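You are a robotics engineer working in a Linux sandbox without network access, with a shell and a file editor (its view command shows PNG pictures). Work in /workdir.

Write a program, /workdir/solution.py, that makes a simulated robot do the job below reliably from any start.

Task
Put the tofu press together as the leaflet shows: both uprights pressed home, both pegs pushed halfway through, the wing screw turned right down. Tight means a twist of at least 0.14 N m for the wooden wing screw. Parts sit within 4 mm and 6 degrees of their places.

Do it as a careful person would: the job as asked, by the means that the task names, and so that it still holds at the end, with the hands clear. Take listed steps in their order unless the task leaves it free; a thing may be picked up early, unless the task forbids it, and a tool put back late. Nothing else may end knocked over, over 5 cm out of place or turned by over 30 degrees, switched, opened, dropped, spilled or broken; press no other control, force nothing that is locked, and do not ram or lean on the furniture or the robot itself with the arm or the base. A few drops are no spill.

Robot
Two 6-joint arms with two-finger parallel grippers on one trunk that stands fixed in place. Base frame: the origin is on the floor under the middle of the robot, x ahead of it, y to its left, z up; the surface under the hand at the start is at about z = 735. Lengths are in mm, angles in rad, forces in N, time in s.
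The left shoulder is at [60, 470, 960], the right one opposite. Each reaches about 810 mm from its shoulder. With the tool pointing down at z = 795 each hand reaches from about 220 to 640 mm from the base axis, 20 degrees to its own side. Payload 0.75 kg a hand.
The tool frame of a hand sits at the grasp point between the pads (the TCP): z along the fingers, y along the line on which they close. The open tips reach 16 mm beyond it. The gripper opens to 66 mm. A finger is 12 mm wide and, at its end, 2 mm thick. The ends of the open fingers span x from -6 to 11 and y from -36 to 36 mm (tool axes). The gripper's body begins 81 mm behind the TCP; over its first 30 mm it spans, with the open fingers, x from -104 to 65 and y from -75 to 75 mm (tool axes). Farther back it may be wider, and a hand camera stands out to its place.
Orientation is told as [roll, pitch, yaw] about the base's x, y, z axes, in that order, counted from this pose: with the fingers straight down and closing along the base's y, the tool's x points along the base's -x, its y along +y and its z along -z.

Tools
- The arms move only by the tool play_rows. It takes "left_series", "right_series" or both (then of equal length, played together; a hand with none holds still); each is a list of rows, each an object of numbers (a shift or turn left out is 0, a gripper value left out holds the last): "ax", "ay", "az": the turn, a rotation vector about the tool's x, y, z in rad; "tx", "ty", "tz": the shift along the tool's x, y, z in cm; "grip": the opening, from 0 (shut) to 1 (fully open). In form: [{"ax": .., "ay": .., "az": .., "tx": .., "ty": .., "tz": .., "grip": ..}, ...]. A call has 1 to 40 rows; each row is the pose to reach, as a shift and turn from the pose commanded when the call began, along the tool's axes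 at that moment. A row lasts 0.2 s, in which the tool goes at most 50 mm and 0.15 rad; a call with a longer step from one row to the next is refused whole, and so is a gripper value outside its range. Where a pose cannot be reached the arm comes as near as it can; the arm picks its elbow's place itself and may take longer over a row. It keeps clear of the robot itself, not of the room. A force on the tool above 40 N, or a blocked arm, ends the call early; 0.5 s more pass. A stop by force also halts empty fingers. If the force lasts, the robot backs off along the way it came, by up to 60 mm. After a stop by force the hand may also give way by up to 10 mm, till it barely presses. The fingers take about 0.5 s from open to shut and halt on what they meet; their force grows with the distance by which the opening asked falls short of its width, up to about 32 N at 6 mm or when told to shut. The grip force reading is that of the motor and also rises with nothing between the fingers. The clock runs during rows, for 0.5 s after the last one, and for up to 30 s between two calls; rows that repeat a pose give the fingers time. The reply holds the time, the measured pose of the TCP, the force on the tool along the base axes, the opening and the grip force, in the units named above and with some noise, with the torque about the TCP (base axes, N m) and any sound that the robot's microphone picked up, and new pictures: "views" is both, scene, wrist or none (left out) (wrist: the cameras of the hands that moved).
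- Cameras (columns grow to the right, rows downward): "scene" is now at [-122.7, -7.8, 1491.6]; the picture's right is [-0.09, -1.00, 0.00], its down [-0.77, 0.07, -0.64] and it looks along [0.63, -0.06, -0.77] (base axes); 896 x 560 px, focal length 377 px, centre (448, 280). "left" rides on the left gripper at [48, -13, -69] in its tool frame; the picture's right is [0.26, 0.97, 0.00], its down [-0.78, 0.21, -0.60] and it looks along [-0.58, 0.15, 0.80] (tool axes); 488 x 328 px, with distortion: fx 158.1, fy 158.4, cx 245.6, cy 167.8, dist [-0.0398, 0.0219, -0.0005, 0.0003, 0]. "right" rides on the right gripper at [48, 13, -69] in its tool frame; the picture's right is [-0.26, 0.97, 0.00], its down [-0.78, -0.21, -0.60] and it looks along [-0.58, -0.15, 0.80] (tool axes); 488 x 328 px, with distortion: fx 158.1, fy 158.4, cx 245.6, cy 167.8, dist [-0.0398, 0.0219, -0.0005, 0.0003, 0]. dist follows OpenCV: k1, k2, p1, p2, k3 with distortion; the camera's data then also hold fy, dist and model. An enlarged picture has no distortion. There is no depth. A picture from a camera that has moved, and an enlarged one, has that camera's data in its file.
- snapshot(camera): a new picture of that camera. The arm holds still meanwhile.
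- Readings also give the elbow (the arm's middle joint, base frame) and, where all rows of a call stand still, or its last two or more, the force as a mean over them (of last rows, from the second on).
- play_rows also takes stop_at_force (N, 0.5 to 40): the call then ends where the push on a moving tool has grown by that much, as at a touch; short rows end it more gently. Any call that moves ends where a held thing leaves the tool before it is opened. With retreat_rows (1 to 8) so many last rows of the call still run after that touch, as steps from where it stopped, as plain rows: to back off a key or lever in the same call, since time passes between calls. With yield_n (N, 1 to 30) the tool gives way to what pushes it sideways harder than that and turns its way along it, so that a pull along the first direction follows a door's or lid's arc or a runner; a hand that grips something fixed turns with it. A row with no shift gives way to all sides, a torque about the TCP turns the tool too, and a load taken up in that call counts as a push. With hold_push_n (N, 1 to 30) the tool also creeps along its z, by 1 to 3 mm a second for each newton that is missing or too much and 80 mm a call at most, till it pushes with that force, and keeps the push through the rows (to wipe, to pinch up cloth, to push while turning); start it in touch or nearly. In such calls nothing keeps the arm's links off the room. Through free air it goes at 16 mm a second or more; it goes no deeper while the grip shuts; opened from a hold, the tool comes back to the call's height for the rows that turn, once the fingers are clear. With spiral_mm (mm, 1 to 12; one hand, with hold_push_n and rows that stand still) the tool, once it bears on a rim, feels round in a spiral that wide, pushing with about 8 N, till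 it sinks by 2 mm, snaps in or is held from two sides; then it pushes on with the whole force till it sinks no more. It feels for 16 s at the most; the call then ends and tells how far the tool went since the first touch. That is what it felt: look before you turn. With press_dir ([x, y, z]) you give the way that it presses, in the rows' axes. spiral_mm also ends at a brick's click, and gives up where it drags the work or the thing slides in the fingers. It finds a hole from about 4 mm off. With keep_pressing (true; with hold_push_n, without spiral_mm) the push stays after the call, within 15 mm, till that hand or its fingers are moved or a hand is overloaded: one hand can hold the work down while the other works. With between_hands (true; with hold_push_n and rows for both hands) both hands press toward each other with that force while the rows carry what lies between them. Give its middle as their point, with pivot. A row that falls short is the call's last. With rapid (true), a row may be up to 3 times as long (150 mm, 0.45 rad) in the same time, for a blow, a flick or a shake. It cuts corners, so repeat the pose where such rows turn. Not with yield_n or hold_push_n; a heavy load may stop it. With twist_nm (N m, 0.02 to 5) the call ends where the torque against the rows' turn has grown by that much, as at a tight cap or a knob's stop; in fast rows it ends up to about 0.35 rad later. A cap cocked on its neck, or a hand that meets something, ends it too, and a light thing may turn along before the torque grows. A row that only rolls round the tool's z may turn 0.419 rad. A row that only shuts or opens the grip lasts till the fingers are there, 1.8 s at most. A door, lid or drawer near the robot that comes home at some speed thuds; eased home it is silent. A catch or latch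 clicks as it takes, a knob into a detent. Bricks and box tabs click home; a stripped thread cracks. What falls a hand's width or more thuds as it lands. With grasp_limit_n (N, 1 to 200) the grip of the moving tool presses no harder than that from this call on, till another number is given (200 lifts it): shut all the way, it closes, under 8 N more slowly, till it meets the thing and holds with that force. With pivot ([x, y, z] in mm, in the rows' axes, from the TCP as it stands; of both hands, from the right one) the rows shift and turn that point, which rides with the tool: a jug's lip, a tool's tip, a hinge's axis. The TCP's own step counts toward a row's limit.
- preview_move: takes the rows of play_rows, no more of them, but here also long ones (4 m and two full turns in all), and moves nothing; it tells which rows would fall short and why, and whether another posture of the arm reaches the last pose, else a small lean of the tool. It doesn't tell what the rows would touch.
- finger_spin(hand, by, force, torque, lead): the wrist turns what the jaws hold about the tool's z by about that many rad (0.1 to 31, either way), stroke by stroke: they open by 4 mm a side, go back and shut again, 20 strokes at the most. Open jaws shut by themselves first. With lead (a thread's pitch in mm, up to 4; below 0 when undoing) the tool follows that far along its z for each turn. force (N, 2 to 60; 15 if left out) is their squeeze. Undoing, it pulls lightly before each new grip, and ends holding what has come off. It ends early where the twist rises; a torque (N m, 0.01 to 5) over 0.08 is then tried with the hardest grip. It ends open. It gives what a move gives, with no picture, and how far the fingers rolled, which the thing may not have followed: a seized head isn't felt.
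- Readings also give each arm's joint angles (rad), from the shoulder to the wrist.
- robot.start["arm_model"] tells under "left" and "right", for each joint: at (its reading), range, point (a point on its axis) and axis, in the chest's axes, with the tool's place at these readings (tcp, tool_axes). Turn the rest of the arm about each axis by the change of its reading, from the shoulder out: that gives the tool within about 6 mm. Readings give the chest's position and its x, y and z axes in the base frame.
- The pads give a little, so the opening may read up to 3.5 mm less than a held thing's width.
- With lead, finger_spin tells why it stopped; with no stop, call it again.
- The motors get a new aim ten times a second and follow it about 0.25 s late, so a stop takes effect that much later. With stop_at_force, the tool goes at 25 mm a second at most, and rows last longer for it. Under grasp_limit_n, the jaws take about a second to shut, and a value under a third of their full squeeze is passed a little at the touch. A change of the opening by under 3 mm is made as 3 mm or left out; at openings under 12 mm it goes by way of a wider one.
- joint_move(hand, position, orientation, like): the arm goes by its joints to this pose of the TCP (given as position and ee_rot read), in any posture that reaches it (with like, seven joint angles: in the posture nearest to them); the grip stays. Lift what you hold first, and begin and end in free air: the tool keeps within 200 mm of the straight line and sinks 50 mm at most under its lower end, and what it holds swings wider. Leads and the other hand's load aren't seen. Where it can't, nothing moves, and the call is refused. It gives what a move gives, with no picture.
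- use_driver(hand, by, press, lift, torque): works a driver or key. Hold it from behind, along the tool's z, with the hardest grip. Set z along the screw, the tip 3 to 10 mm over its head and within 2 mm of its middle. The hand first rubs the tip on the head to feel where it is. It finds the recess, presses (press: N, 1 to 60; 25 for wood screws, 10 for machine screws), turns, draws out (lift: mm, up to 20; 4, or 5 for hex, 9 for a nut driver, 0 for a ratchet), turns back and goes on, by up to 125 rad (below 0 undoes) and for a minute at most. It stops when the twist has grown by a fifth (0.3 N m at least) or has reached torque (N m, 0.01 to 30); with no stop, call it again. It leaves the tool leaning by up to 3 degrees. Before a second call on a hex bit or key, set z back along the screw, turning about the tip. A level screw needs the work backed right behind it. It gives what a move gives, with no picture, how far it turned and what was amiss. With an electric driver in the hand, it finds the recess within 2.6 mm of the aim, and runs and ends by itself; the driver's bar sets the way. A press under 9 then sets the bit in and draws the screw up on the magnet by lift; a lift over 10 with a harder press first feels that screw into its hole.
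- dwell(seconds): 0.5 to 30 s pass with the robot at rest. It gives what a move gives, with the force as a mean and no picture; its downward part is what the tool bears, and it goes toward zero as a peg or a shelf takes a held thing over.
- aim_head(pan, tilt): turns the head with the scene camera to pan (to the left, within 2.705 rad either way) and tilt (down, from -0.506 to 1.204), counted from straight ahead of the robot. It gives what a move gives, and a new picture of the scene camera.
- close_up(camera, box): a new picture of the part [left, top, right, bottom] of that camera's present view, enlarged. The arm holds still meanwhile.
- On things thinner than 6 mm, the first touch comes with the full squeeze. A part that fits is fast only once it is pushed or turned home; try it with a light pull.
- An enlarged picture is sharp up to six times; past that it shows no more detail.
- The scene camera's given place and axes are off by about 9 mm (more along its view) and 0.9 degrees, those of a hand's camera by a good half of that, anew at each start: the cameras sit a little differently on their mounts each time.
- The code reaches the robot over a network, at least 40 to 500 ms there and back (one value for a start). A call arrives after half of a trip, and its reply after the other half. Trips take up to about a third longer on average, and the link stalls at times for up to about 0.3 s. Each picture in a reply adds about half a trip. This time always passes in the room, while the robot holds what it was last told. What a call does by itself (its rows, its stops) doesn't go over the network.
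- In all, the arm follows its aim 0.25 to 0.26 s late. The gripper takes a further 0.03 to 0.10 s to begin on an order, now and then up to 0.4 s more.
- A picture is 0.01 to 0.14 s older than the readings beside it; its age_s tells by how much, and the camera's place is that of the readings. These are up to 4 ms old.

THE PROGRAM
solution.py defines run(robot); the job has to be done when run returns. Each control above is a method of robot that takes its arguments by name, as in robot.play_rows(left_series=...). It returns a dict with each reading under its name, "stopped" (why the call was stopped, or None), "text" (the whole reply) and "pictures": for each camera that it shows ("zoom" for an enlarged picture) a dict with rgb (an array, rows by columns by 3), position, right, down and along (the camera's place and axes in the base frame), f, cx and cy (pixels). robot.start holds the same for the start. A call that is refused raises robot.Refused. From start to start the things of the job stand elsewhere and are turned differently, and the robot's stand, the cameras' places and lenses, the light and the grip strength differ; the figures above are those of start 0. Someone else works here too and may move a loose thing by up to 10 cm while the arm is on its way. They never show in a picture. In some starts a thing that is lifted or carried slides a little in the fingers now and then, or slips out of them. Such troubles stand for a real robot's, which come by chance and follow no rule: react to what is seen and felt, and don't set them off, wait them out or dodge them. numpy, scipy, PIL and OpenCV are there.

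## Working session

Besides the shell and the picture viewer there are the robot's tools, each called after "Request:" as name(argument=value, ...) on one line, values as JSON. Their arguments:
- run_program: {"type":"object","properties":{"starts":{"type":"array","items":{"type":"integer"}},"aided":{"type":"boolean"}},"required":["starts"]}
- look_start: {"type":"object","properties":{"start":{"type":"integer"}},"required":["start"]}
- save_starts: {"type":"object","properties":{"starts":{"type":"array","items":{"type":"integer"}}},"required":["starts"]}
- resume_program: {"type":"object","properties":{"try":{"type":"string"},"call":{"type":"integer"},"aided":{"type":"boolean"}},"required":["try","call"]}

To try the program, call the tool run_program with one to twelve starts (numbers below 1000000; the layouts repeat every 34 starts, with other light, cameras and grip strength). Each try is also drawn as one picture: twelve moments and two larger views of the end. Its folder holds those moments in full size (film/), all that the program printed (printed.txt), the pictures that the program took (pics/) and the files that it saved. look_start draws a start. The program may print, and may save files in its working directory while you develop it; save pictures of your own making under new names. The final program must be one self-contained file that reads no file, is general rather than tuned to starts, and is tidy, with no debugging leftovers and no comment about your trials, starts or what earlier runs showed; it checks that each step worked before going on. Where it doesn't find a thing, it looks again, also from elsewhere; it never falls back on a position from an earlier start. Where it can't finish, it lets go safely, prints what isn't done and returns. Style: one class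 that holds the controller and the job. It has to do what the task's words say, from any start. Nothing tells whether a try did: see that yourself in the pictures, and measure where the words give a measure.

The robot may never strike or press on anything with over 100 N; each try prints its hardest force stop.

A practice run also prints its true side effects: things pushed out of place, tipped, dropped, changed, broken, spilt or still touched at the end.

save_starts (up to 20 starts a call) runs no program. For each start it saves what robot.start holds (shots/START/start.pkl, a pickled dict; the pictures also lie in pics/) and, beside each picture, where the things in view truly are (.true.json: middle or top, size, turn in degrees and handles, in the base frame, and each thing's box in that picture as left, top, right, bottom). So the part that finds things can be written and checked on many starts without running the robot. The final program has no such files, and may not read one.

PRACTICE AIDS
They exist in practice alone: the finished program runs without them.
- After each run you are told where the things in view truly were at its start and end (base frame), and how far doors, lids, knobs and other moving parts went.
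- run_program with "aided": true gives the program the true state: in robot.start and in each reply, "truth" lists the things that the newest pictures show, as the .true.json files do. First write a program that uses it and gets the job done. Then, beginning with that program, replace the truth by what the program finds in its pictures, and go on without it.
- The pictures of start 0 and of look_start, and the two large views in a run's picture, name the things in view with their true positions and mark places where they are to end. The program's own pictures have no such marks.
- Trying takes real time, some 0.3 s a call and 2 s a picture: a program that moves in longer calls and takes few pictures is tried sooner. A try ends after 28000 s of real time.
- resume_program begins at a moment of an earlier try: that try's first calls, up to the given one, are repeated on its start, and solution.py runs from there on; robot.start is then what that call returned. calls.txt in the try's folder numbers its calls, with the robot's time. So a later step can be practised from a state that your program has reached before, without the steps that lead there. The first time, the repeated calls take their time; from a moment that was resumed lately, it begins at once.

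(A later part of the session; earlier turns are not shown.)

```bash
cd /workdir; cat src/m_*; cat harness.py xfull.py xdrop.py
```

```text
    # ------------------------------------------------------------ after trouble

    def forget(self, part):
        if part.step:
            part.step.part = None
        self.parts = [other for other in self.parts if other is not part]

    def back_out(self, arm, step):
        """Draws a held part out of its place, or away from whatever else it is near."""
        misfit = self.misfit(arm.held, step)
        if misfit.aside < 15 and misfit.out < step.entry + 15:
            self.slide(arm, shifted(arm.tool.local, (misfit.out - step.entry - 20) * self.way_in(step)), 5.0)
        else:
            self.withdraw(arm)

    def sits_well(self, arm):
        """Finds how a part now sits in the fingers, which it may have swung in; tells whether it could."""
        part = arm.held
        views = [self.picture(eye, self.outline(part), 30) for eye in (arm.eye, self.head)]
        swings = [pose(PAD, turn(angle * DEG * Y)) @ pose(-PAD) @ part.local for angle in (0, -25, 25, -55, 55)]
        return self.best_match(views, part, swings, swinging(part, 6, 10)) > 0.58 and self.holds_firmly(arm)

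    def review_base(self, views):
        start = self.base.local.copy()
        for shift in (2, 15, 35, 60):
            starts = [start, self.base.local.copy()]
            if self.best_match(views, self.base, starts, sliding(shift, min(0.5 * shift, 12))) > 0.62:
                return
        self.base.local = start
        raise Trouble("the base is not in sight")

    def review_place(self, step):
        """Looks whether a step's part is in its place, whatever was believed."""
        part = step.part or self.new_part(step.kind, step.home)
        if not step.part:
            part.parent, part.home = self.base, step.home
            self.parts.append(part)
        outs = {step.lasts[0], self.misfit(part, step).out if step.part else step.lasts[-1]}
        yaws = range(0, 180, 30) if step.kind is self.kinds.screw else [0]
        starts = [part.local] + [inverse(self.base.local) @ self.goal(step, out) @ pose(axes=turn(yaw * DEG * Z))
                                 for yaw in yaws for out in outs]
        views = [self.picture(self.head, self.outline(part), 25)]
        if self.best_match(views, part, starts, self.wandering(part, 5, 10)) > (0.62 if step.part else 0.7):
            part.step, step.part = step, part
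            part.home = min(step.home @ part.kind.twins, key=lambda home: length(gap(home, part.local)[3:]))
        else:
            self.forget(part)

    def review(self, views, step):
        """Checks the loose parts against these pictures, and seeks those that are gone. One that was
        on its way in and is found nowhere else for certain may have dropped into its place."""
        for part in [part for part in self.parts if part.parent is None]:
            start, doubt = part.local.copy(), part.doubt + self.wandering(part, 1.5, 2)
            result = self.match(views, [part], [part], [start], [doubt])
            part.local, part.doubt = start, doubt
            if result.seen(part) > 8 and result.share(part) < 0.5:
                self.forget(part)
        empty_handed = not any(arm.held for arm in self.arms)
        if empty_handed and step.part:
            self.review_place(step)
        self.find_parts(views)
        doubtful = [part for part in self.parts if part.kind is step.kind and not part.step and part.merit < 0.55]
        if empty_handed and step.begun and not step.part and (doubtful or self.missing(step.kind)):
            self.review_place(step)
            if self.missing(step.kind) < 0:
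                self.forget(min(doubtful, key=lambda part: part.merit))

    def recover(self, step, thorough):
        """Frees the hands and looks at everything anew. When thorough, or where the step's part is
        not found, that is also done from above with the hands' cameras."""
        for arm in sorted(self.arms, key=lambda arm: bool(arm.held)):
            if arm.held and arm.held.step:
                self.let_go(arm)
            elif arm.held and arm.opening < 2.5:
                self.forget(arm.held)
                arm.held = None
            if arm.held:
                arm.held.width = min(arm.held.width, arm.opening + 2)
                self.back_out(arm, step)
                if not self.sits_well(arm) or thorough:
                    self.lay_aside(arm)
            else:
                self.withdraw(arm)
                self.park(arm)
        views = self.survey()
        self.review_base(views)
        self.review(views, step)
        for arm in self.arms:
            if not any(hand.held for hand in self.arms) and (thorough or self.missing(step.kind)):
                self.review(self.overlook(arm), step)
                self.park(arm)

    # ------------------------------------------------------------ the job

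    def prepare(self):
        """Finds the kit and its parts, and learns how far off the arms' readings are."""
        self.lay_out_steps()
        for arm in self.arms:
            self.sync(arm, self.rest_pose(arm))
        views = self.find_kit(0.0, 0.85) or self.find_kit(0.12, 0.75) or self.find_kit(-0.12, 0.95)
        if not views:
            raise Trouble("the press's base was not found")
        self.find_parts(views)
        for arm in self.arms:
            self.calibrate(arm)
            self.park(arm)

    def complete(self, step):
        """Does what is left to do of a step, and checks that its part is home."""
        kind, kinds, arms = step.kind, self.kinds, []
        if not step.part:
            self.sounds, arms = [], [self.fetch(step)]
            self.put(arms[0], step)
            if kind is kinds.upright:
                self.press(arms[0], step, world(step.part)[:3, 3], 23)
            self.let_go(arms[0])
            if among(kind, (kinds.short, kinds.plate)) and self.misfit(step.part, step).out > 4:
                self.follow_fall(arms[0], step)
        part = step.part
        for mends in range(4):
            if kind is kinds.peg:
                self.bed_in(step)
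                if arms:
                    self.park(arms.pop())
            self.look_at(arms, part, step)
            misfit = self.misfit(part, step)
            if misfit.aside > 4.5 or misfit.askew > 15 * DEG or misfit.lag > step.entry - 1.5:
                break
            if kind is kinds.screw:
                return self.wind_down(step)
            near = abs(misfit.out if kind is kinds.peg else misfit.lag) < 2.0 + 0.4 * mends and misfit.askew < 5 * DEG
            if near and (kind is not kinds.upright or self.snapped() or mends > 1):
                return
            if mends < 3:
                arms = [self.push_through(step) if kind is kinds.peg else self.tamp(step)]
        attach(part, None)
        part.step = step.part = None
        raise Trouble(f"the {part.name} does not sit in its place")

    def carry_out(self, step):
        self.failures, step.done = [], False
        for attempt in range(10):
            try:
                if attempt:
                    self.recover(step, attempt % 4 == 0)
                self.complete(step)
                step.done = True
                return
            except (Trouble, self.robot.Refused) as trouble:
                print(f"{step.name}: {trouble}")
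        raise Trouble(f"the {step.name} could not be fitted")

    def clear_hands(self):
        """Lets go of whatever is held, safely, and takes the arms out of the way."""
        for arm in sorted(self.arms, key=lambda arm: bool(arm.held)):
            try:
                if arm.held and arm.held.step:
                    self.let_go(arm)
                elif arm.held and arm.opening > 2.5:
                    arm.held.width = arm.opening
                    self.back_out(arm, next(step for step in self.steps if not step.done))
                    self.lay_aside(arm)
                arm.held = None
                self.withdraw(arm)
                self.park(arm)
            except (Trouble, self.robot.Refused) as trouble:
                print(trouble)

    def last_look(self):
        """Checks, with the hands clear, that the parts that can be seen have stayed in their places."""
        parts = [step.part for step in self.steps if step.done]
        for part in parts:
            part.doubt = part.doubt + self.wandering(part, 1.0, 1.0)
        seen = self.look([], parts, np.vstack([self.outline(part) for part in parts]))
        for part in parts:
            misfit = self.misfit(part, part.step)
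            if seen.seen(part) > 8 and (seen.share(part) < 0.3 or np.hypot(misfit.out, misfit.aside) > 4):
                part.step.done = False

    def run(self):
        try:
            self.prepare()
            for step in self.steps:
                self.carry_out(step)
            self.clear_hands()
            for step in self.steps:
                if step.kind is self.kinds.peg:
                    self.carry_out(step)
            self.clear_hands()
            self.last_look()
        except (Trouble, self.robot.Refused) as trouble:
            print(trouble)
            if self.base:
                self.clear_hands()
        left = [step.name for step in self.steps if not step.done]
        print("Not done: " + ", ".join(left) if left else "The tofu press is put together.")


def run(robot):
    TofuPress(robot).run()
import pickle,os,time,sys,traceback
np.set_printoptions(precision=1,suppress=True,linewidth=200)
_d=open('/workdir/dev.py').read();exec(_d[_d.index('def draw'):])
U=np.array([1,1,1,57.3,57.3,57.3])
class Counted:
    def __init__(s,r,n=0): s.r=r;s.n=n;s.start=r.start;s.Refused=r.Refused;s.t=0
    def __getattr__(s,k):
        f=getattr(s.r,k)
        def g(**a):
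            o=f(**a);s.n+=1;s.t=o.get('time_s',s.t);s.last=o
            if o.get('stopped'): print('   STOPPED',s.n,k,o['stopped'])
            return o
        return g
sz=lambda g:f'{length(g[:3]):.1f}/{length(g[3:])/DEG:.1f}'
class Dev(TofuPress):
    def look(s,arms,parts,points,**k):
        nodes=[a.tool for a in arms]+[p for p in parts if not any(a.held is p for a in arms)]+[a.held for a in arms if a.held];b0=s.base.local.copy();before=[n.local.copy() for n in nodes]
        r=super().look(arms,parts,points,**k)
        th=[s.base,s.board]+[p for p in s.parts if p.step or any(p is n for n in nodes)]
        os.makedirs('looks',exist_ok=True)
        tile([draw(v,th,s.blockers(),560/v.size[1]) for v in r.views],len(r.views),f'looks/{s.robot.n:04d}.jpg')
        print(f'  look {s.robot.n} all {r.share(*th):.2f} base {r.share(s.base):.2f} {sz(gap(b0,s.base.local))}',*[f"| {n.name or 'tool'} {sz(gap(b,n.local))}"+(f' {r.share(n):.2f}' if n.name else '') for n,b in zip(nodes,before)])
        return r
    def follow(s,arm,postures,*a,**k):
        q0=arm.q.copy();b=arm.bias.copy();r=super().follow(arm,postures,*a,**k)
        s.log.append((s.robot.n,arm.side,q0,np.array(postures)[-1],arm.q.copy(),arm.aim.copy(),b,a,k,arm.force));return r
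    def take(s,reply):
        r=super().take(reply)
        for l in reply.get('text','').split('\n'):
            if l.startswith('heard'): print('   SOUND',getattr(s.robot,'n',0),l)
        return r
    def slide(s,arm,target,pace=8.0,free=True):
        super().slide(arm,target,pace,free)
        if getattr(s,'cur',None) and arm.held and hasattr(arm.held,'home') and not free:
            m=s.misfit(arm.held,s.cur);s.trace.append(f'{m.out:.1f}/{m.aside:.1f}')
    def settle(s,arm,target,tolerance=1.0,points=(PAD,),*a,**k):
        n=s.robot.n;ok=super().settle(arm,target,tolerance,points,*a,**k)
        if not ok or s.robot.n-n>2: print(f'  settle {s.robot.n} x{s.robot.n-n} {ok} tol {tolerance} miss {np.linalg.norm(s.misplaced(arm,target,points),axis=1).max():.1f}')
        return ok
    def feed(s,arm,part,step,*a,**k):
        s.cur=step;m=s.misfit(part,step);s.trace=[f'{m.out:.1f}/{m.aside:.1f}']
        try: return super().feed(arm,part,step,*a,**k)
        finally: s.cur=None;print('  feed',s.robot.n,*s.trace,'F',arm.force)
    def plan_pick(s,part,step):
        t=time.time();o=super().plan_pick(part,step);k=part.kind;g=k.grasps[o.index]
        print(f'  plan {part.name} {o.arm.side} cost {o.cost:.1f} direct {o.direct} w{k.widths[o.index]} pad {carry(g,PAD)} tilt {np.arccos(-(world(part)@g)[2,2])/DEG:.0f} ({time.time()-t:.1f}s)');return o
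    def plan_meeting(s,giver,part,step):
        t=time.time();o=super().plan_meeting(giver,part,step);k=part.kind;g=k.grasps[o.index]
        print(f'  meet cost {o.cost:.1f} w{k.widths[o.index]} pad {carry(g,PAD)} at {o.place[:3,3]} ({time.time()-t:.1f}s)');return o
    def close_on(s,arm,part,*a,**k):
        super().close_on(arm,part,*a,**k);print(f"  grasp {s.robot.n} {arm.side} w{part.width} gap {arm.opening} F{s.robot.last[arm.side+'_grasp_force']} tilt {np.arccos(-arm.tool.local[2,2])/DEG:.0f}")
    def let_go(s,arm,*a):
        p=arm.held
        if p.step and p.parent is arm.tool: s.rep(p.step,'held')
        super().let_go(arm,*a)
    def stroke(s,arm,step,angle):
        r=super().stroke(arm,step,angle)
        print(f'  stroke {s.robot.n} {angle/DEG:.0f} halted {r} out {s.misfit(step.part,step).out:.1f} head {heading(world(step.part))/DEG:.0f} base {heading(s.base.local)/DEG:.1f} Tz {arm.torque[2]:.2f} gap {arm.opening}');return r
    def find(s,kind,views):
        p=super().find(kind,views);print('  find',s.robot.n,kind.name,*((p.local[:3,3],p.local[:3,2],f'{p.merit:.2f}') if p else ['NONE']));return p
    def forget(s,p): print('  forget',p.name);super().forget(p)
    def best_match(s,views,node,*a):
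        r=super().best_match(views,node,*a);print(f'  best_match {s.robot.n} {node.name or "base"} {r:.2f}');return r
    def take_wing(s,step):
        p=super().take_wing(step)
        if p.ahead: print(f'  ahead {p.ahead/DEG:.0f}')
        return p
    def tamp(s,step): s.rep(step,'TAMP');return super().tamp(step)
    def push_through(s,step): s.rep(step,'PUSH');return super().push_through(step)
    def lay_aside(s,arm): print('  LAY ASIDE',s.robot.n);return super().lay_aside(arm)
    def recover(s,step,th):
        s.ntr=getattr(s,'ntr',0)+1;s.save('trouble')
        if s.ntr>9 or time.time()-T0>6000: print('CAP');raise SystemExit
        super().recover(step,th);s.show(f'looks/rec{s.robot.n}',s.survey()) if 0 else None
    def review(s,views,step):
        super().review(views,step);s.show(f'looks/{s.robot.n:04d}',views)
    def prepare(s):
        if not s.steps:
            super().prepare();print('  base',s.base.local[:3,3],*[a.error[:6]/DEG for a in s.arms]);s.save('prepared')
    def carry_out(s,step):
        if step.done and not s.steps[-1].done: return
        print('##',step.name)
        if getattr(s,'troubled',False):
            s.troubled=False
            try: TofuPress.recover(s,step,False)
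            except Trouble as t: print(t)
        super().carry_out(step);s.rep(step,'DONE');s.save()
        if step.name==getattr(s,'until',None): raise SystemExit
    def put(s,arm,step): s.save('fetched');super().put(arm,step)
    def wind_down(s,step): s.save('wind');super().wind_down(step)
    def run(s):
        try: super().run()
        except SystemExit: pass
        finally:
            for st in s.steps:
                if st.part: s.rep(st,'END')
            if s.base: print('base',s.base.local[:3,3],f'{heading(s.base.local)/DEG:.1f} t={s.robot.t} calls {s.robot.n} real={time.time()-T0:.0f}')
    def rep(s,step,tag=''):
        m=s.misfit(step.part,step);print(f' {tag} {step.name}: out {m.out:.1f} lag {m.lag:.1f} aside {m.aside:.1f} askew {m.askew/DEG:.1f}')
    def save(s,name=''):
        d={k:v for k,v in vars(s).items() if k!='robot'}
        pickle.dump((s.robot.n,d),open(f'ck_{s.robot.n}.pkl','wb'));print(f'== ck {s.robot.n} {name} t={s.robot.t} real={time.time()-T0:.0f}');sys.stdout.flush()
    def show(s,name,views,things=None):
        tile([draw(v,things or [s.base,s.board]+s.parts,s.blockers()) for v in views],2,name+'.jpg')
def begin(robot,ck=None):
    global T0;T0=time.time()
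    if ck is None:
        c=Dev(Counted(robot));c.log=[];return c
    n,d=pickle.load(open('/workdir/runs/'+ck,'rb'));c=Dev.__new__(Dev);c.failures=[];c.tight=False;vars(c).update(d);c.robot=Counted(robot,n)
    fresh=kinds_of_part();c.until=None
    for k,v in vars(c.kinds).items(): vars(v).update(vars(getattr(fresh,k)))
    for p in c.parts: p.shape=p.kind.shape;p.merit=getattr(p,'merit',1)
    c.base.shape=base_shape();c.board.shape=board_shape()
    old=c.steps;c.steps=[];c.lay_out_steps()
    for a,b in zip(old,c.steps):
        b.part=a.part;b.begun=getattr(a,'begun',False);b.done=getattr(a,'done',bool(a.part) and a is not old[-1])
        if a.part: a.part.step=b;a.part.home=pose(b.home[:3,3],a.part.home[:3,:3])
    return c
def run(robot):
    begin(robot).run()
class Drop(Dev):
    def drop(s,arm):
        print('  INJECT drop',s.robot.n,world(arm.held)[:3,3]);s.grip(arm,min(arm.opening+22,66));s.grip(arm,0)
        s.slide(arm,shifted(arm.tool.local,5*Z))
    def pick(s,part,plan,step):
        super().pick(part,plan,step);m=s.mode
        if m=='lift':
            s.mode=None;arm=plan.arm;way=unit((s.base.local[:3,3]-world(part)[:3,3])*[1,1,0])
            s.slide(arm,shifted(arm.tool.local,s.rng.uniform(10,30)*Z+s.rng.uniform(0,15)*way));s.drop(arm)
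        if m=='lay':
            s.mode=None;print('  INJECT lay');s.lay_aside(plan.arm);raise Trouble('laid')
    def pass_on(s,*a):
        t=super().pass_on(*a)
        if s.mode=='pass': s.mode=None;s.drop(t)
        return t
    def wind_down(s,step): return
    def recover(s,step,th):
        s.ntr=0;s.tries+=1
        if s.tries>5: raise KeyError
        super().recover(step,th)
    def carry_out(s,step):
        if step.done or any(m.part is None for m,_ in step.mates): return
        s.tries=0;k=s.steps.index(step) if 0 else [x.name for x in s.steps].index(step.name)
        s.mode=s.rng.choice(['lift','lay','pass'],p=[.5,.15,.35]) if step.name in ('right short side','right upright','left peg') else s.rng.choice(['lift','lay',None],p=[.65,.15,.2])
        try: super().carry_out(step)
        except KeyError: print('GIVE UP',step.name);s.clear_hands()
def run(robot):
    c=begin(robot);c.__class__=Drop;c.rng=np.random.default_rng(int(abs(robot.start['left_position'][0]*1000)));c.run()
```

```bash
cd /workdir; cat rp.py prof.py w8.py dev.py lg.sh offplan.py offfind.py v.py; ls runs | tail -30
```

```text
exec(open('/workdir/prof.py').read().split("if __name__")[0])
def pics(run):
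    L=[l.split() for l in open(f'/workdir/runs/{run}/calls.txt') if l[0].isdigit()];ns=[int(l[0]) for l in L if l[-1]=='close_up']
    fs=sorted(glob.glob(f'/workdir/runs/{run}/pics/*zoom.png'),key=lambda f:int(f.split('/')[-1].split('_')[0]))
    print(len(ns),len(fs));return dict(zip(ns,[f[:-4] for f in fs]))
def at(c,log,n):
    for m,side,q0,t,q,*_ in log:
        if m<=n: a=c.arms[side=='right'];a.q=q
    for a in c.arms: c.pose_arm(a)
def feedpics(c,P,ns):
    it=iter(ns);c.picture=lambda eye,*a,**k:new_view(load(P[next(it)]),eye)
exec(open('/workdir/dev.py').read())
from PIL import Image
def load(f):
    d={k:np.array(v) if isinstance(v,list) else v for k,v in json.load(open(f+'.json')).items()};d['rgb']=np.array(Image.open(f+'.png'));return d
def ck(f):
    n,d=pickle.load(open('/workdir/runs/'+f,'rb'));c=TofuPress.__new__(TofuPress);vars(c).update(d);return c
if __name__=='__main__':
    c=ck('024_start18/ck_906.pkl');fs=sorted(glob.glob('runs/024_start18/pics/*zoom.png'));print([f[-12:-9] for f in fs])
    import cProfile,pstats
    q=[load(f[:-4]) for f in fs[8:10]];arm=c.arms[1];st=c.steps[11]
    arm.tool.local=camera_pose(q[0])@inverse(arm.eye.local);arm.q=backward(arm,arm.tool.local)[0];c.pose_arm(arm);arm.held=None
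    c.picture=lambda eye,*a,**k:new_view(q[eye is c.head],eye)
    p=cProfile.Profile();p.enable();r=c.look([arm],[st.part],None);p.disable();print(r.share(c.base),r.share(st.part),sum(len(g.pixels) for g in r.groups),len(r.groups))
    pstats.Stats(p).sort_stats('cumtime').print_stats(22)
exec(open('/workdir/rp.py').read())
P=pics('029_start106');c=ck('029_start106/ck_85.pkl');c.kinds.long.__dict__.update(vars(kinds_of_part().long))
for a in c.arms:
    if a.held: c.forget(a.held);a.held=None
    a.q=backward(a,c.rest_pose(a))[0];c.pose_arm(a)
vs=[new_view(load(P[n]),c.head) for n in (88,89)]
c.picture=lambda *a,**k:vs[0]
for g in c.guesses(c.kinds.long,vs[0])+c.guesses(c.kinds.long,vs[1]): print(g.local[:3,3],np.arccos(g.local[2,2])/DEG,g.merit)
p=c.find(c.kinds.long,vs);print(p.local,p.merit);c.parts.append(p)
tile([draw(vs[0],[p],c.blockers(),1.5)],1)
o=c.plan_pick(p,c.steps[1]);print(o.cost,o.arm.side,o.direct,p.kind.widths[o.index],carry(p.kind.grasps[o.index],PAD))
import glob,pickle,json,sys,time
_src=''.join(open(f).read() for f in sorted(glob.glob('/workdir/src/[a-m]_*.py')));open('/tmp/all.py','w').write(_src)
exec(compile(_src,'/tmp/all.py','exec'))
np.set_printoptions(precision=2,suppress=True,linewidth=170)
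def draw(view,things,blockers=None,scale=1,res=None):
    im=cv2.resize(view.rgb[...,::-1].copy(),None,fx=scale,fy=scale,interpolation=cv2.INTER_CUBIC)
    S=solids_of(blockers if blockers is not None else things)
    for t in things:
        if view.eye.name not in getattr(t,'seen_by',(view.eye.name,)): continue
        g=visible_edges(view,t,S)
        if not len(g.pixels): continue
        find_edges(g,1.5)
        for p,o,s,sc,w in zip(g.pixels,g.offset,g.strength,g.scale,g.weight):
            c=(0,255,0) if s>0 and abs(o)<max(1,.5*sc) else (0,0,255) if s>0 else (255,0,255)
            if w<.3: c=(255,255,0)
            cv2.circle(im,tuple(np.round(((p+.5)*scale-.5)*16).astype(int)),16,c,-1,cv2.LINE_AA,4)
    return im
def tile(ims,cols,out='/workdir/m.png'):
    w=max(i.shape[1] for i in ims);h=max(i.shape[0] for i in ims)
    M=np.zeros((h*((len(ims)+cols-1)//cols),w*cols,3),np.uint8)
    for k,i in enumerate(ims): M[(k//cols)*h:(k//cols)*h+i.shape[0],(k%cols)*w:(k%cols)*w+i.shape[1]]=i
    cv2.imwrite(out,M)
def ortho(view,O,U,V,ur,vr,s=5,grid=10):
    u=np.arange(ur[0],ur[1],1/s);v=np.arange(vr[0],vr[1],1/s)
    P=np.array(O)+u[None,:,None]*np.array(U)+v[:,None,None]*np.array(V)
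    px=project(view,P)[0].astype(np.float32)
    im=cv2.remap(view.rgb[...,::-1].copy(),px,None,cv2.INTER_CUBIC);ov=im.copy()
    for a in range(int(np.ceil(ur[0]/grid))*grid,int(ur[1]),grid):
        x=int(round((a-ur[0])*s));cv2.line(ov,(x,0),(x,len(v)),(255,255,255));cv2.putText(im,str(a),(x-8,10),0,.33,(0,255,255))
    for a in range(int(np.ceil(vr[0]/grid))*grid,int(vr[1]),grid):
        y=int(round((a-vr[0])*s));cv2.line(ov,(0,y),(len(u),y),(255,255,255));cv2.putText(im,str(a),(0,y+3),0,.33,(0,255,255))
    return cv2.addWeighted(im,.75,ov,.25,0)
grep -v "^  look\|settle\|held \|END\|stroke\|== ck [0-9]* fetched\|== ck [0-9]*  t\|best_match [0-9]* base\|  feed\|  forget" runs/$1/printed.txt | sed 's/ t=.*real=.*//; s/ ([0-9.]*s)$//' | awk '{k=$0; gsub(/[-0-9. ]+/,"",k); if (k ~ /NONE/ && seen[k]++>1) next; print}' | cut -c1-130
exec(open('/workdir/dev.py').read())
def truth(s):
    th=[]
    for c in ['scene','left','right']:
        for t in json.load(open(f'/workdir/shots/{s}/pics/000_{c}.true.json'))['things']:
            if not any(u['name']==t['name'] and u['centre']==t['centre'] for u in th): th.append(t)
    return th
_K=kinds_of_part();kinds_of_part=lambda:_K
def setup(s):
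    st=pickle.load(open(f'/workdir/shots/{s}/start.pkl','rb'));c=TofuPress(Record(start=st));th=truth(s)
    b=[t for t in th if t['name']=='long mould side'];B=[max(t['centre'][0] for t in b)-85,b[0]['centre'][1]-300,771]
    c.base=frame(pose(B),shape=base_shape());c.board=frame(pose(),c.base,board_shape());c.table=frame(pose(),c.base,table_shape());k=c.kinds
    stowed = [(k.long, pose((x, 300, 9))) for x in (30, 85)]+[(k.short, pose((x, 300, 6), turn(np.pi*X))) for x in (-30, -85)]+[(k.peg, pose((-155, y, -10), turn(np.pi / 2 * Y))) for y in (-200, -255)]
    c.parts=[c.new_part(a,c.base.local@p) for a,p in stowed]
    N={'press upright':k.upright,'pressing plate':k.plate,'pressure block':k.block,'press beam':k.beam,'wooden wing screw':k.screw}
    for t in th:
        if t['name'] in N:
            R=turn((t['yaw']+90)*DEG*Z)
            if t['tilt']: R=R@turn(t['tilt']*DEG*Y)
            if t['name']=='press upright' and t['tilt']: R=turn(t['yaw']*DEG*Z)@turn(t['tilt']*DEG*Y)@turn(np.pi/2*Z)
            c.parts.append(c.new_part(N[t['name']],pose(t['centre'],R)))
    for a in c.arms: a.q=backward(a,c.rest_pose(a))[0];c.pose_arm(a)
    c.lay_out_steps();return c,B
if __name__=='__main__':
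  for s in map(int,sys.argv[1:]):
    c,B=setup(s);t0=time.time();o=f'{s} {B[:2]}'
    for st in c.steps:
        ps=[p for p in c.parts if p.kind is st.kind and not p.step]
        if not ps: o+=' ?';continue
        plans=[(c.plan_pick(p,st),p) for p in ps];pl,p=min(plans,key=lambda a:a[0].cost)
        k=p.kind;g=k.grasps[pl.index];v=c.values(p,st)[pl.arm.side][pl.index]
        tilt=np.arccos(-(world(p)@g)[2,2])/DEG
        o+=f" | {st.name[:9]} {pl.arm.side[0]}{pl.cost:.0f} w{k.widths[pl.index]:.0f} t{tilt:.0f}"+('L' if abs(pl.lean[1,2])>.01 else '')
        if not pl.direct:
            l0=p.local;p.local=inverse(g);p.parent=pl.arm.tool;p.width=k.widths[pl.index];p.opening=k.openings[pl.index]
            try:
                m=c.plan_meeting(pl.arm,p,st);o+=f" H{m.cost:.0f} w{k.widths[m.index]:.0f}"+('' if np.isfinite(c.values(p,st)[c.other(pl.arm).side][m.index]) else ' BRIDGE')
            except Trouble: o+=' NOMEET'
            p.parent=None
        p.local=c.goal(st);p.home=st.home;p.step=st;st.part=p
    print(o,round(time.time()-t0),flush=True)
exec(open('/workdir/prof.py').read().split('if __name__')[0])
exec(open('/workdir/offplan.py').read().split('def setup')[0].split('\n',1)[1])
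class Mock:
    def __init__(s,n):
        s.start=pickle.load(open(f'/workdir/shots/{n%34}/start.pkl','rb'));d=glob.glob(f'/workdir/runs/*_start{n}/pics')[0]
        s.p=load(sorted(glob.glob(d+'/*scene.png'))[-1][:-4]);s.start['pictures']['scene']=s.p;s.big=cv2.resize(s.p['rgb'],None,fx=4,fy=4,interpolation=cv2.INTER_CUBIC)
        for f in sorted(glob.glob(d+'/*zoom.png')):
            z=load(f[:-4]);x,y=round(s.p['cx']*4-z['cx']),round(s.p['cy']*4-z['cy']);s.big[y:y+560,x:x+896]=z['rgb']
    def aim_head(s,**k): return {**s.start,'pictures':{'scene':s.p}}
    def close_up(s,camera,box):
        k=896/(box[2]-box[0]);M=np.array([[4/k,0,box[0]*4+2/k-.5],[0,4/k,box[1]*4+2/k-.5]])
        rgb=cv2.warpAffine(s.big,M,(896,560),flags=cv2.INTER_CUBIC|cv2.WARP_INVERSE_MAP)
        return {'pictures':{'zoom':{**s.p,'rgb':rgb,'f':s.p['f']*k,'cx':(s.p['cx']-box[0])*k,'cy':(s.p['cy']-box[1])*k}}}
def test(n,show=False):
    c=TofuPress(Mock(n));c.take=lambda r:r
    for a in c.arms: a.q=backward(a,c.rest_pose(a))[0];c.pose_arm(a)
    t0=time.time();c.lay_out_steps();views=c.find_kit(0,.85);c.find_parts(views);th=truth(n%34)
    b=[t for t in th if t['name']=='long mould side'];B=np.array([max(t['centre'][0] for t in b)-85,b[0]['centre'][1]-300,771]);o=f'{n} '+str(np.round(c.head.local[:3,:3].T@(c.head.local-camera_pose(c.robot.p))[:3,3]))+f'{fit(views,[c.base]+c.parts[:6],c.blockers(),[],(1.5,)).share(c.base,*c.parts[:6]):.2f}'
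    for p in c.parts[6:]:
        ts=[t for t in th if p.name.split()[-1] in t['name']];k=carry(inverse(c.base.local),p.local[:3,3])+B
        if not ts: o+=f' | {p.name} ?';continue
        t=min(ts,key=lambda t:length(k-t['centre']));d=k-t['centre']
        o+=f" | {p.name[-5:]} {p.merit:.2f} {d[0]:.0f},{d[1]:.0f},{d[2]:.0f} t{np.arccos(p.local[2,2])/DEG:.0f}/{t['tilt']:.0f}"+('!!' if length(d)>4 else '')
    print(o,len(c.parts),f'{time.time()-t0:.0f}s',flush=True)
    if show: tile([draw(c.picture(c.head,c.outline(p),25),[p],c.blockers(),.55) for p in c.parts[6:]],3,f'/tmp/f{n}.png')
    return c
if __name__=='__main__':
    for n in map(int,sys.argv[1:]): test(n,True)
import sys,cv2,numpy as np,glob
run=glob.glob('/workdir/runs/'+sys.argv[1]+'*')[0];ims=[]
for a in sys.argv[2:]:
    f=f'{run}/looks/{int(a):04d}.jpg' if a.isdigit() else glob.glob(f'{run}/{a}*')[0];i=cv2.imread(f);s=min(1,1600/i.shape[1]);ims.append(cv2.resize(i,None,fx=s,fy=s,interpolation=cv2.INTER_AREA))
w=max(i.shape[1] for i in ims);cv2.imwrite('/workdir/m.png',np.vstack([cv2.copyMakeBorder(i,0,2,0,w-i.shape[1],0) for i in ims]))
025_start34
025_start35
025_start36
025_start37
025_start38
025_start39
025_start40
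025_start41
025_start42
025_start43
025_start44
025_start45
026_start18
027_start18
028_start105
028_start109
028_start114
028_start117
029_start106
029_start109
029_start112
029_start114
030_start106
030_start109
030_start132
030_start135
031_start137
031_start138
031_start141
031_start147
```

```bash
cd /workdir; bash lg.sh 031_start141 | head -120; ls runs/031_start141 | head -80 | tr '\n' ' '; ls runs/031_start141/looks | wc -l
```

```text
  find 7 beam [ 564.9 -307.1  759.8] [-0. -0.  1.] 0.93
  find 8 plate [319.9 -84.3 766.7] [-0.  0.  1.] 0.92
  find 9 upright [329.  434.  760.4] [-0.7  0.7  0. ] 0.92
  find 10 upright [255.7 244.5 753.7] [-0. -1. -0.] 0.97
  find 11 block [ 463.7 -322.1  774.4] [ 0. -0.  1.] 0.91
  find 12 wing screw [ 463.1 -436.4  762.1] [ 0.9 -0.4 -0.2] 0.77
  base [490.1 -19.9 771. ] [ 0.  -0.1  0.4  0.2  0.5 -0.4] [ 1.1  0.  -0.3 -2.5  1.9  0.4]
== ck 34 prepared
## far long side
  plan long side left cost 3.3 direct True w10.0 pad [ 0. 48. 21.] tilt 50
  plan long side left cost 3.5 direct True w10.0 pad [ 0. 48. 21.] tilt 50
  grasp 44 left w10.0 gap 9.0 F33.0 tilt 50
  INJECT drop 48 [521.3 280.6 820.9]
far long side: the long side has slipped
== ck 51 trouble
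  find 56 long side [552.9 294.6 771.9] [0.9 0.  0.5] 0.87
  plan long side left cost 3.5 direct True w10.0 pad [ 0. 48. 21.] tilt 50
  plan long side left cost inf direct True w10.0 pad [  0. -48.  21.] tilt 121
  grasp 68 left w10.0 gap 9.3 F33.0 tilt 50
 DONE far long side: out -0.3 lag 0.1 aside 0.7 askew 0.4
## near long side
  plan long side left cost 6.7 direct True w14.6 pad [-4.  77.7 27. ] tilt 11
near long side: the long side is not where it was
== ck 97 trouble
  find 102 long side [549.7 288.7 768.7] [ 1. -0. -0.] 0.87
  plan long side left cost 7.6 direct True w14.6 pad [-4.  77.7 27. ] tilt 10
  grasp 113 left w14.6 gap 13.3 F32.8 tilt 10
  INJECT drop 117 [547.4 287.5 827. ]
near long side: the long side has slipped
== ck 120 trouble
  find 125 long side [548.2 287.9 768.5] [ 1. -0. -0.] 0.86
  plan long side left cost 7.6 direct True w14.6 pad [-4.  77.7 27. ] tilt 10
  grasp 137 left w14.6 gap 13.3 F33.0 tilt 11
 DONE near long side: out 0.7 lag 0.8 aside 1.7 askew 0.9
## left short side
  plan short side left cost 1.8 direct True w10.0 pad [  0.   0. -18.] tilt 40
  plan short side left cost 1.9 direct True w10.0 pad [  0.   0. -18.] tilt 40
  grasp 171 left w10.0 gap 9.0 F33.1 tilt 40
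  INJECT drop 175 [460.3 282.1 831.9]
left short side: the short side has slipped
== ck 178 trouble
  find 183 short side [485.6 286.7 768.5] [-1.  0.  0.] 0.83
  plan short side left cost 1.9 direct True w10.0 pad [  0.   0. -18.] tilt 40
  plan short side left cost 12.2 direct False w14.3 pad [ -4.  -62.8  22. ] tilt 10
  grasp 193 left w10.0 gap 9.0 F33.0 tilt 40
left short side: the short side does not go in
== ck 352 trouble
  best_match 355 short side 0.78
  meet cost 9.9 w10.0 pad [  0.   0. -18.] at [321.3 -35.6 883.3]
left short side: the short side is not where it was
== ck 364 trouble
  best_match 369 short side 0.84
  best_match 427 short side 0.84
 TAMP left short side: out 11.1 lag 11.6 aside 0.8 askew 3.4
left short side: the short side does not sit in its place
== ck 440 trouble
  find 456 short side NONE
  best_match 457 short side 0.79
left short side: the short side does not sit in its place
== ck 460 trouble
  plan short side left cost 12.3 direct True w14.3 pad [-4.  62.8 22. ] tilt 20
  plan short side left cost 2.7 direct True w10.0 pad [  0.  16. -18.] tilt 37
  grasp 475 left w10.0 gap 9.0 F32.9 tilt 38
left short side: the short side does not go in
GIVE UP left short side
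  LAY ASIDE 615
## right short side
  plan short side left cost 10.7 direct False w14.3 pad [ -4.  -62.8  22. ] tilt 10
  plan short side right cost 4.5 direct True w10.0 pad [  0. -58. -23.] tilt 50
  grasp 630 right w10.0 gap 9.0 F33.6 tilt 51
  best_match 665 short side 0.33
 TAMP right short side: out 7.2 lag 10.9 aside 2.0 askew 12.9
right short side: the top of the short side is out of reach
== ck 667 trouble
  best_match 673 short side 0.94
right short side: the short side does not sit in its place
== ck 674 trouble
  plan short side left cost 13.2 direct False w14.3 pad [ -4.  -62.8  22. ] tilt 10
  plan short side right cost 1.8 direct True w10.0 pad [  0.   0. -18.] tilt 10
  grasp 689 right w10.0 gap 9.0 F32.7 tilt 10
  best_match 726 short side 0.89
 TAMP right short side: out 10.1 lag 10.6 aside 2.7 askew 2.2
right short side: the top of the short side is out of reach
== ck 728 trouble
  best_match 733 short side 0.95
right short side: the short side does not sit in its place
== ck 734 trouble
  find 744 plate NONE
  find 753 plate [320.3 -85.8 766. ] [ 0. -0.  1.] 0.60
  plan short side left cost 11.2 direct False w14.3 pad [ -4.  -62.8  22. ] tilt 10
  plan short side right cost 1.8 direct True w10.0 pad [  0.   0. -18.] tilt 10
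  grasp 766 right w10.0 gap 9.0 F32.5 tilt 10
  best_match 806 short side 0.87
 TAMP right short side: out 10.2 lag 11.1 aside 4.4 askew 2.0
right short side: the top of the short side is out of reach
== ck 808 trouble
  best_match 813 short side 0.94
right short side: the short side does not sit in its place
GIVE UP right short side
## plate
  plan plate right cost 2.0 direct True w21.6 pad [0. 0. 9.] tilt 20
  grasp 824 right w21.6 gap 20.8 F33.0 tilt 21
  INJECT drop 828 [321.5 -86.2 802.4]
plate: the plate has slipped
== ck 831 trouble
  find 837 short side NONE
  find 838 plate [320.4 -86.4 766.7] [-0.  0.  1.] 0.63
  plan plate right cost 2.0 direct True w21.6 pad [0. 0. 9.] tilt 20
  grasp 847 right w21.6 gap 20.8 F32.5 tilt 21
  best_match 881 plate 0.92
 TAMP plate: out 10.9 lag 11.9 aside 3.1 askew 1.2
plate: the plate does not sit in its place
== ck 895 trouble
  find 900 short side [376.1 -27.5 756.1] [ 1.   0.1 -0.1] 0.41
  plan plate right cost 2.2 direct True w21.6 pad [0. 0. 9.] tilt 40
  grasp 909 right w21.6 gap 20.8 F33.1 tilt 40
  best_match 942 plate 0.87
 TAMP plate: out 10.3 lag 10.3 aside 4.4 askew 0.7
plate: the plate does not sit in its place
== ck 955 trouble
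calls.txt ck_1002.pkl ck_1040.pkl ck_1091.pkl ck_1111.pkl ck_1168.pkl ck_1197.pkl ck_120.pkl ck_1205.pkl ck_1210.pkl ck_1213.pkl ck_1236.pkl ck_1257.pkl ck_1295.pkl ck_1337.pkl ck_140.pkl ck_159.pkl ck_178.pkl ck_196.pkl ck_34.pkl ck_352.pkl ck_364.pkl ck_371.pkl ck_440.pkl ck_460.pkl ck_478.pkl ck_51.pkl ck_633.pkl ck_667.pkl ck_674.pkl ck_692.pkl ck_71.pkl ck_728.pkl ck_734.pkl ck_769.pkl ck_808.pkl ck_831.pkl ck_850.pkl ck_895.pkl ck_912.pkl ck_93.pkl ck_955.pkl ck_97.pkl ck_971.pkl film film.png looks pics printed.txt solution.py 218
```

```bash
cd /workdir; grep -n "" runs/031_start141/printed.txt | sed -n '55,135p' | cut -c1-170; python3 v.py 031_start141 159 202 230 2>&1 | tail -1; ls runs/031_start141/looks | head -60 | tr '\n' ' '
```

```text
55:  look 105 all 0.89 base 0.00 0.0/0.0 | tool 0.4/0.1 | long side 1.3/0.3 0.89
56:  look 108 all 0.90 base 0.00 0.0/0.0 | tool 0.4/0.0 | long side 0.1/0.0 0.89
57:  settle 112 x4 False tol 1.0 miss 1.8
58:  grasp 113 left w14.6 gap 13.3 F32.8 tilt 10
59:  look 116 all 0.93 base 0.00 0.0/0.0 | tool 0.4/0.1 | long side 0.6/0.6 0.93
60:  INJECT drop 117 [547.4 287.5 827. ]
61:near long side: the long side has slipped
62:== ck 120 trouble t=234.7 real=286
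63:  forget long side
64:  best_match 124 base 0.84
65:  find 125 long side [548.2 287.9 768.5] [ 1. -0. -0.] 0.86
66:  plan long side left cost 7.6 direct True w14.6 pad [-4.  77.7 27. ] tilt 10 (0.2s)
67:  look 129 all 0.90 base 0.00 0.0/0.0 | tool 0.4/0.1 | long side 1.6/0.2 0.90
68:  look 132 all 0.91 base 0.00 0.0/0.0 | tool 0.2/0.0 | long side 0.1/0.0 0.90
69:  settle 136 x4 False tol 1.0 miss 3.0
70:  grasp 137 left w14.6 gap 13.3 F33.0 tilt 11
71:  look 140 all 0.93 base 0.00 0.0/0.0 | tool 0.2/0.1 | long side 0.5/0.5 0.93
72:== ck 140 fetched t=266.7 real=325
73:  look 144 all 0.93 base 0.97 0.5/0.0 | tool 1.5/0.3 | long side 0.5/0.7 0.92
74:  look 148 all 0.91 base 0.94 0.1/0.0 | tool 0.3/0.1 | long side 0.1/0.1 0.91
75:  feed 153 8.1/0.3 5.1/0.0 1.2/0.2 0.2/0.2 F [-3.6  9.8  7.1]
76:  look 155 all 0.93 base 0.98 0.1/0.0 | tool 0.2/0.1 | long side 0.3/0.4 0.90
77: held near long side: out 0.0 lag 0.2 aside 0.3 askew 0.3
78:  look 159 all 0.73 base 0.94 0.7/0.2 | tool 0.6/0.2 | long side 2.1/1.1 0.49
79: DONE near long side: out 0.7 lag 0.8 aside 1.7 askew 0.9
80:== ck 159  t=300.1 real=367
81:## left short side
82:  plan short side left cost 1.8 direct True w10.0 pad [  0.   0. -18.] tilt 40 (0.3s)
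83:  plan short side left cost 1.9 direct True w10.0 pad [  0.   0. -18.] tilt 40 (0.3s)
84:  look 164 all 0.91 base 0.90 0.1/0.0 | tool 1.3/0.5 | short side 1.4/0.4 0.92
85:  look 167 all 0.89 base 0.93 0.0/0.0 | tool 0.5/0.1 | short side 0.2/0.0 0.91
86:  settle 170 x3 True tol 1.0 miss 0.7
87:  grasp 171 left w10.0 gap 9.0 F33.1 tilt 40
88:  look 174 all 0.87 base 0.74 0.0/0.0 | tool 0.2/0.2 | short side 0.5/0.9 0.87
89:  INJECT drop 175 [460.3 282.1 831.9]
90:left short side: the short side has slipped
91:== ck 178 trouble t=335.5 real=403
92:  forget short side
93:  best_match 182 base 0.98
94:  find 183 short side [485.6 286.7 768.5] [-1.  0.  0.] 0.83
95:  plan short side left cost 1.9 direct True w10.0 pad [  0.   0. -18.] tilt 40 (0.2s)
96:  plan short side left cost 12.2 direct False w14.3 pad [ -4.  -62.8  22. ] tilt 10 (0.3s)
97:  look 187 all 0.91 base 0.24 0.2/0.0 | tool 0.9/0.4 | short side 0.9/0.4 0.91
98:  look 190 all 0.90 base 0.24 0.2/0.0 | tool 0.3/0.1 | short side 0.1/0.1 0.89
99:  grasp 193 left w10.0 gap 9.0 F33.0 tilt 40
100:  look 196 all 0.78 base 0.11 0.3/0.1 | tool 0.2/0.2 | short side 0.5/0.3 0.85
101:== ck 196 fetched t=366.3 real=444
102:  look 199 all 0.79 base 0.98 0.2/0.2 | tool 0.2/0.3 | long side 0.0/0.1 0.87 | long side 0.3/0.0 0.53 | short side 0.8/1.3 0.88
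103:  settle 201 x2 False tol 0.5 miss 2.6
104:  look 203 all 0.81 base 0.98 0.1/0.0 | tool 0.2/0.1 | long side 0.1/0.0 0.87 | long side 0.3/0.3 0.60 | short side 0.2/0.2 0.88
105:  settle 207 x4 True tol 0.5 miss 0.7
106:  feed 210 62.6/0.4 57.9/1.1 55.1/1.0 50.5/1.4 F [-0.6 -0.2  2.9]
107:  look 212 all 0.75 base 0.97 0.2/0.0 | tool 0.3/0.1 | long side 0.2/0.2 0.88 | long side 0.2/0.3 0.41 | short side 0.4/0.7 0.93
108:  feed 219 50.4/1.6 40.2/1.3 31.1/2.2 29.3/0.8 28.8/1.4 28.6/1.6 28.7/1.1 28.5/1.6 F [-1.7  1.8  7.8]
109:  look 221 all 0.89 base 0.81 0.1/0.0 | tool 0.2/0.1 | long side 3.0/6.0 0.89 | long side 5.4/15.4 0.91 | short side 0.1/0.3 0.91
110:  settle 228 x6 True tol 0.5 miss 1.1
111:  feed 235 33.5/0.9 31.6/1.0 29.8/0.7 27.0/0.4 27.1/0.6 25.6/1.4 25.3/1.5 24.4/1.4 F [ 2.  -5.   7.3]
112:  look 237 all 0.74 base 0.89 0.1/0.1 | tool 0.2/0.1 | long side 0.3/0.2 0.26 | long side 0.3/0.4 0.89 | short side 0.5/2.0 0.90
113:  settle 242 x4 True tol 0.5 miss 0.7
114:  feed 249 33.2/0.3 30.6/0.3 29.2/0.4 28.0/0.5 28.0/0.7 27.7/0.6 27.6/0.9 27.6/1.6 F [ 0.4 -4.2  9.1]
115:  look 251 all 0.87 base 0.72 0.2/0.1 | tool 0.3/0.2 | long side 9.4/21.1 0.89 | long side 0.1/0.1 0.90 | short side 0.1/0.3 0.89
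116:  feed 260 33.3/0.8 31.3/1.3 29.2/1.2 27.5/2.0 26.0/1.9 25.7/1.9 24.2/2.6 F [ 0.4 -2.2  4.5]
117:  look 262 all 0.78 base 0.80 1.9/0.1 | tool 0.2/0.1 | long side 0.2/0.2 0.67 | long side 0.6/1.0 0.78 | short side 0.2/0.3 0.91
118:  feed 267 24.1/4.7 22.7/5.2 22.5/5.5 22.4/5.9 22.3/6.2 21.8/6.8 F [-2.1  2.8 12.3]
119:  look 269 all 0.86 base 0.83 1.1/0.1 | tool 0.1/0.1 | long side 0.5/1.1 0.80 | long side 0.7/0.3 0.89 | short side 0.2/0.6 0.90
120:  settle 275 x5 True tol 0.5 miss 1.9
121:  feed 281 34.9/1.0 32.1/1.4 29.6/1.5 29.4/0.9 29.3/0.6 29.0/0.4 28.5/0.9 F [ 1.2 -3.5  7.9]
122:  look 283 all 0.79 base 0.82 0.2/0.1 | tool 0.2/0.0 | long side 0.3/0.2 0.60 | long side 0.0/0.2 0.89 | short side 0.5/1.8 0.86
123:  settle 290 x6 True tol 0.5 miss 0.7
124:  feed 296 33.0/0.6 30.3/0.4 29.8/0.2 29.1/1.3 29.1/2.0 28.9/1.8 28.8/2.1 F [ 0.3 -2.6  8.5]
125:  look 298 all 0.72 base 0.83 0.8/0.1 | tool 0.4/0.1 | long side 0.3/0.0 0.37 | long side 0.2/0.9 0.88 | short side 0.6/1.7 0.87
126:  settle 306 x7 False tol 0.5 miss 1.3
127:  feed 311 33.2/0.2 30.0/0.8 29.7/1.3 29.6/1.5 29.4/1.4 29.0/1.6 F [-1.4  2.2  8. ]
128:  look 313 all 0.73 base 0.86 0.3/0.1 | tool 0.2/0.1 | long side 9.8/13.1 0.41 | long side 0.1/0.2 0.89 | short side 0.7/1.9 0.90
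129:  settle 321 x7 True tol 0.5 miss 0.8
130:  feed 333 33.3/1.6 30.4/1.3 29.5/1.6 29.4/1.5 28.5/1.6 28.2/1.8 27.3/2.4 26.0/2.6 21.4/5.2 21.4/5.5 21.4/5.7 21.3/6.3 21.1/7.3 F [ 2.6 -5.8 13.4]
131:  look 335 all 0.58 base 0.33 0.3/0.0 | tool 0.2/0.1 | long side 5.8/14.1 0.51 | long side 3.3/4.3 0.80 | short side 43.6/8.5 0.60
132:  settle 343 x7 True tol 0.5 miss 1.6
133:  feed 350 64.0/1.6 58.2/1.4 51.8/1.0 44.1/2.1 44.7/5.8 44.8/6.4 44.9/6.8 44.8/7.7 F [ 1.1 -2.3 12.2]
134:  look 352 all 0.66 base 0.65 0.5/0.3 | tool 0.8/0.1 | long side 2.7/5.8 0.50 | long side 6.1/12.3 0.81 | short side 16.9/15.4 0.80
135:left short side: the short side does not go in
AttributeError: 'NoneType' object has no attribute 'shape'
0017.jpg 0019.jpg 0021.jpg 0028.jpg 0030.jpg 0032.jpg 0038.jpg 0041.jpg 0047.jpg 0056.jpg 0060.jpg 0063.jpg 0071.jpg 0074.jpg 0078.jpg 0089.jpg 0093.jpg 0097.jpg 0102.jpg 0105.jpg 0108.jpg 0116.jpg 0125.jpg 0129.jpg 0132.jpg 0140.jpg 0144.jpg 0148.jpg 0155.jpg 0159.jpg 0164.jpg 0167.jpg 0174.jpg 0183.jpg 0187.jpg 0190.jpg 0196.jpg 0199.jpg 0203.jpg 0212.jpg 0221.jpg 0237.jpg 0251.jpg 0262.jpg 0269.jpg 0283.jpg 0298.jpg 0313.jpg 0335.jpg 0352.jpg 0357.jpg 0364.jpg 0371.jpg 0375.jpg 0379.jpg 0392.jpg 0404.jpg 0416.jpg 0423.jpg 0429.jpg 
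```

```bash
cd /workdir; python3 v.py 031_start141 155 159 203
```

```text
(no output)
```

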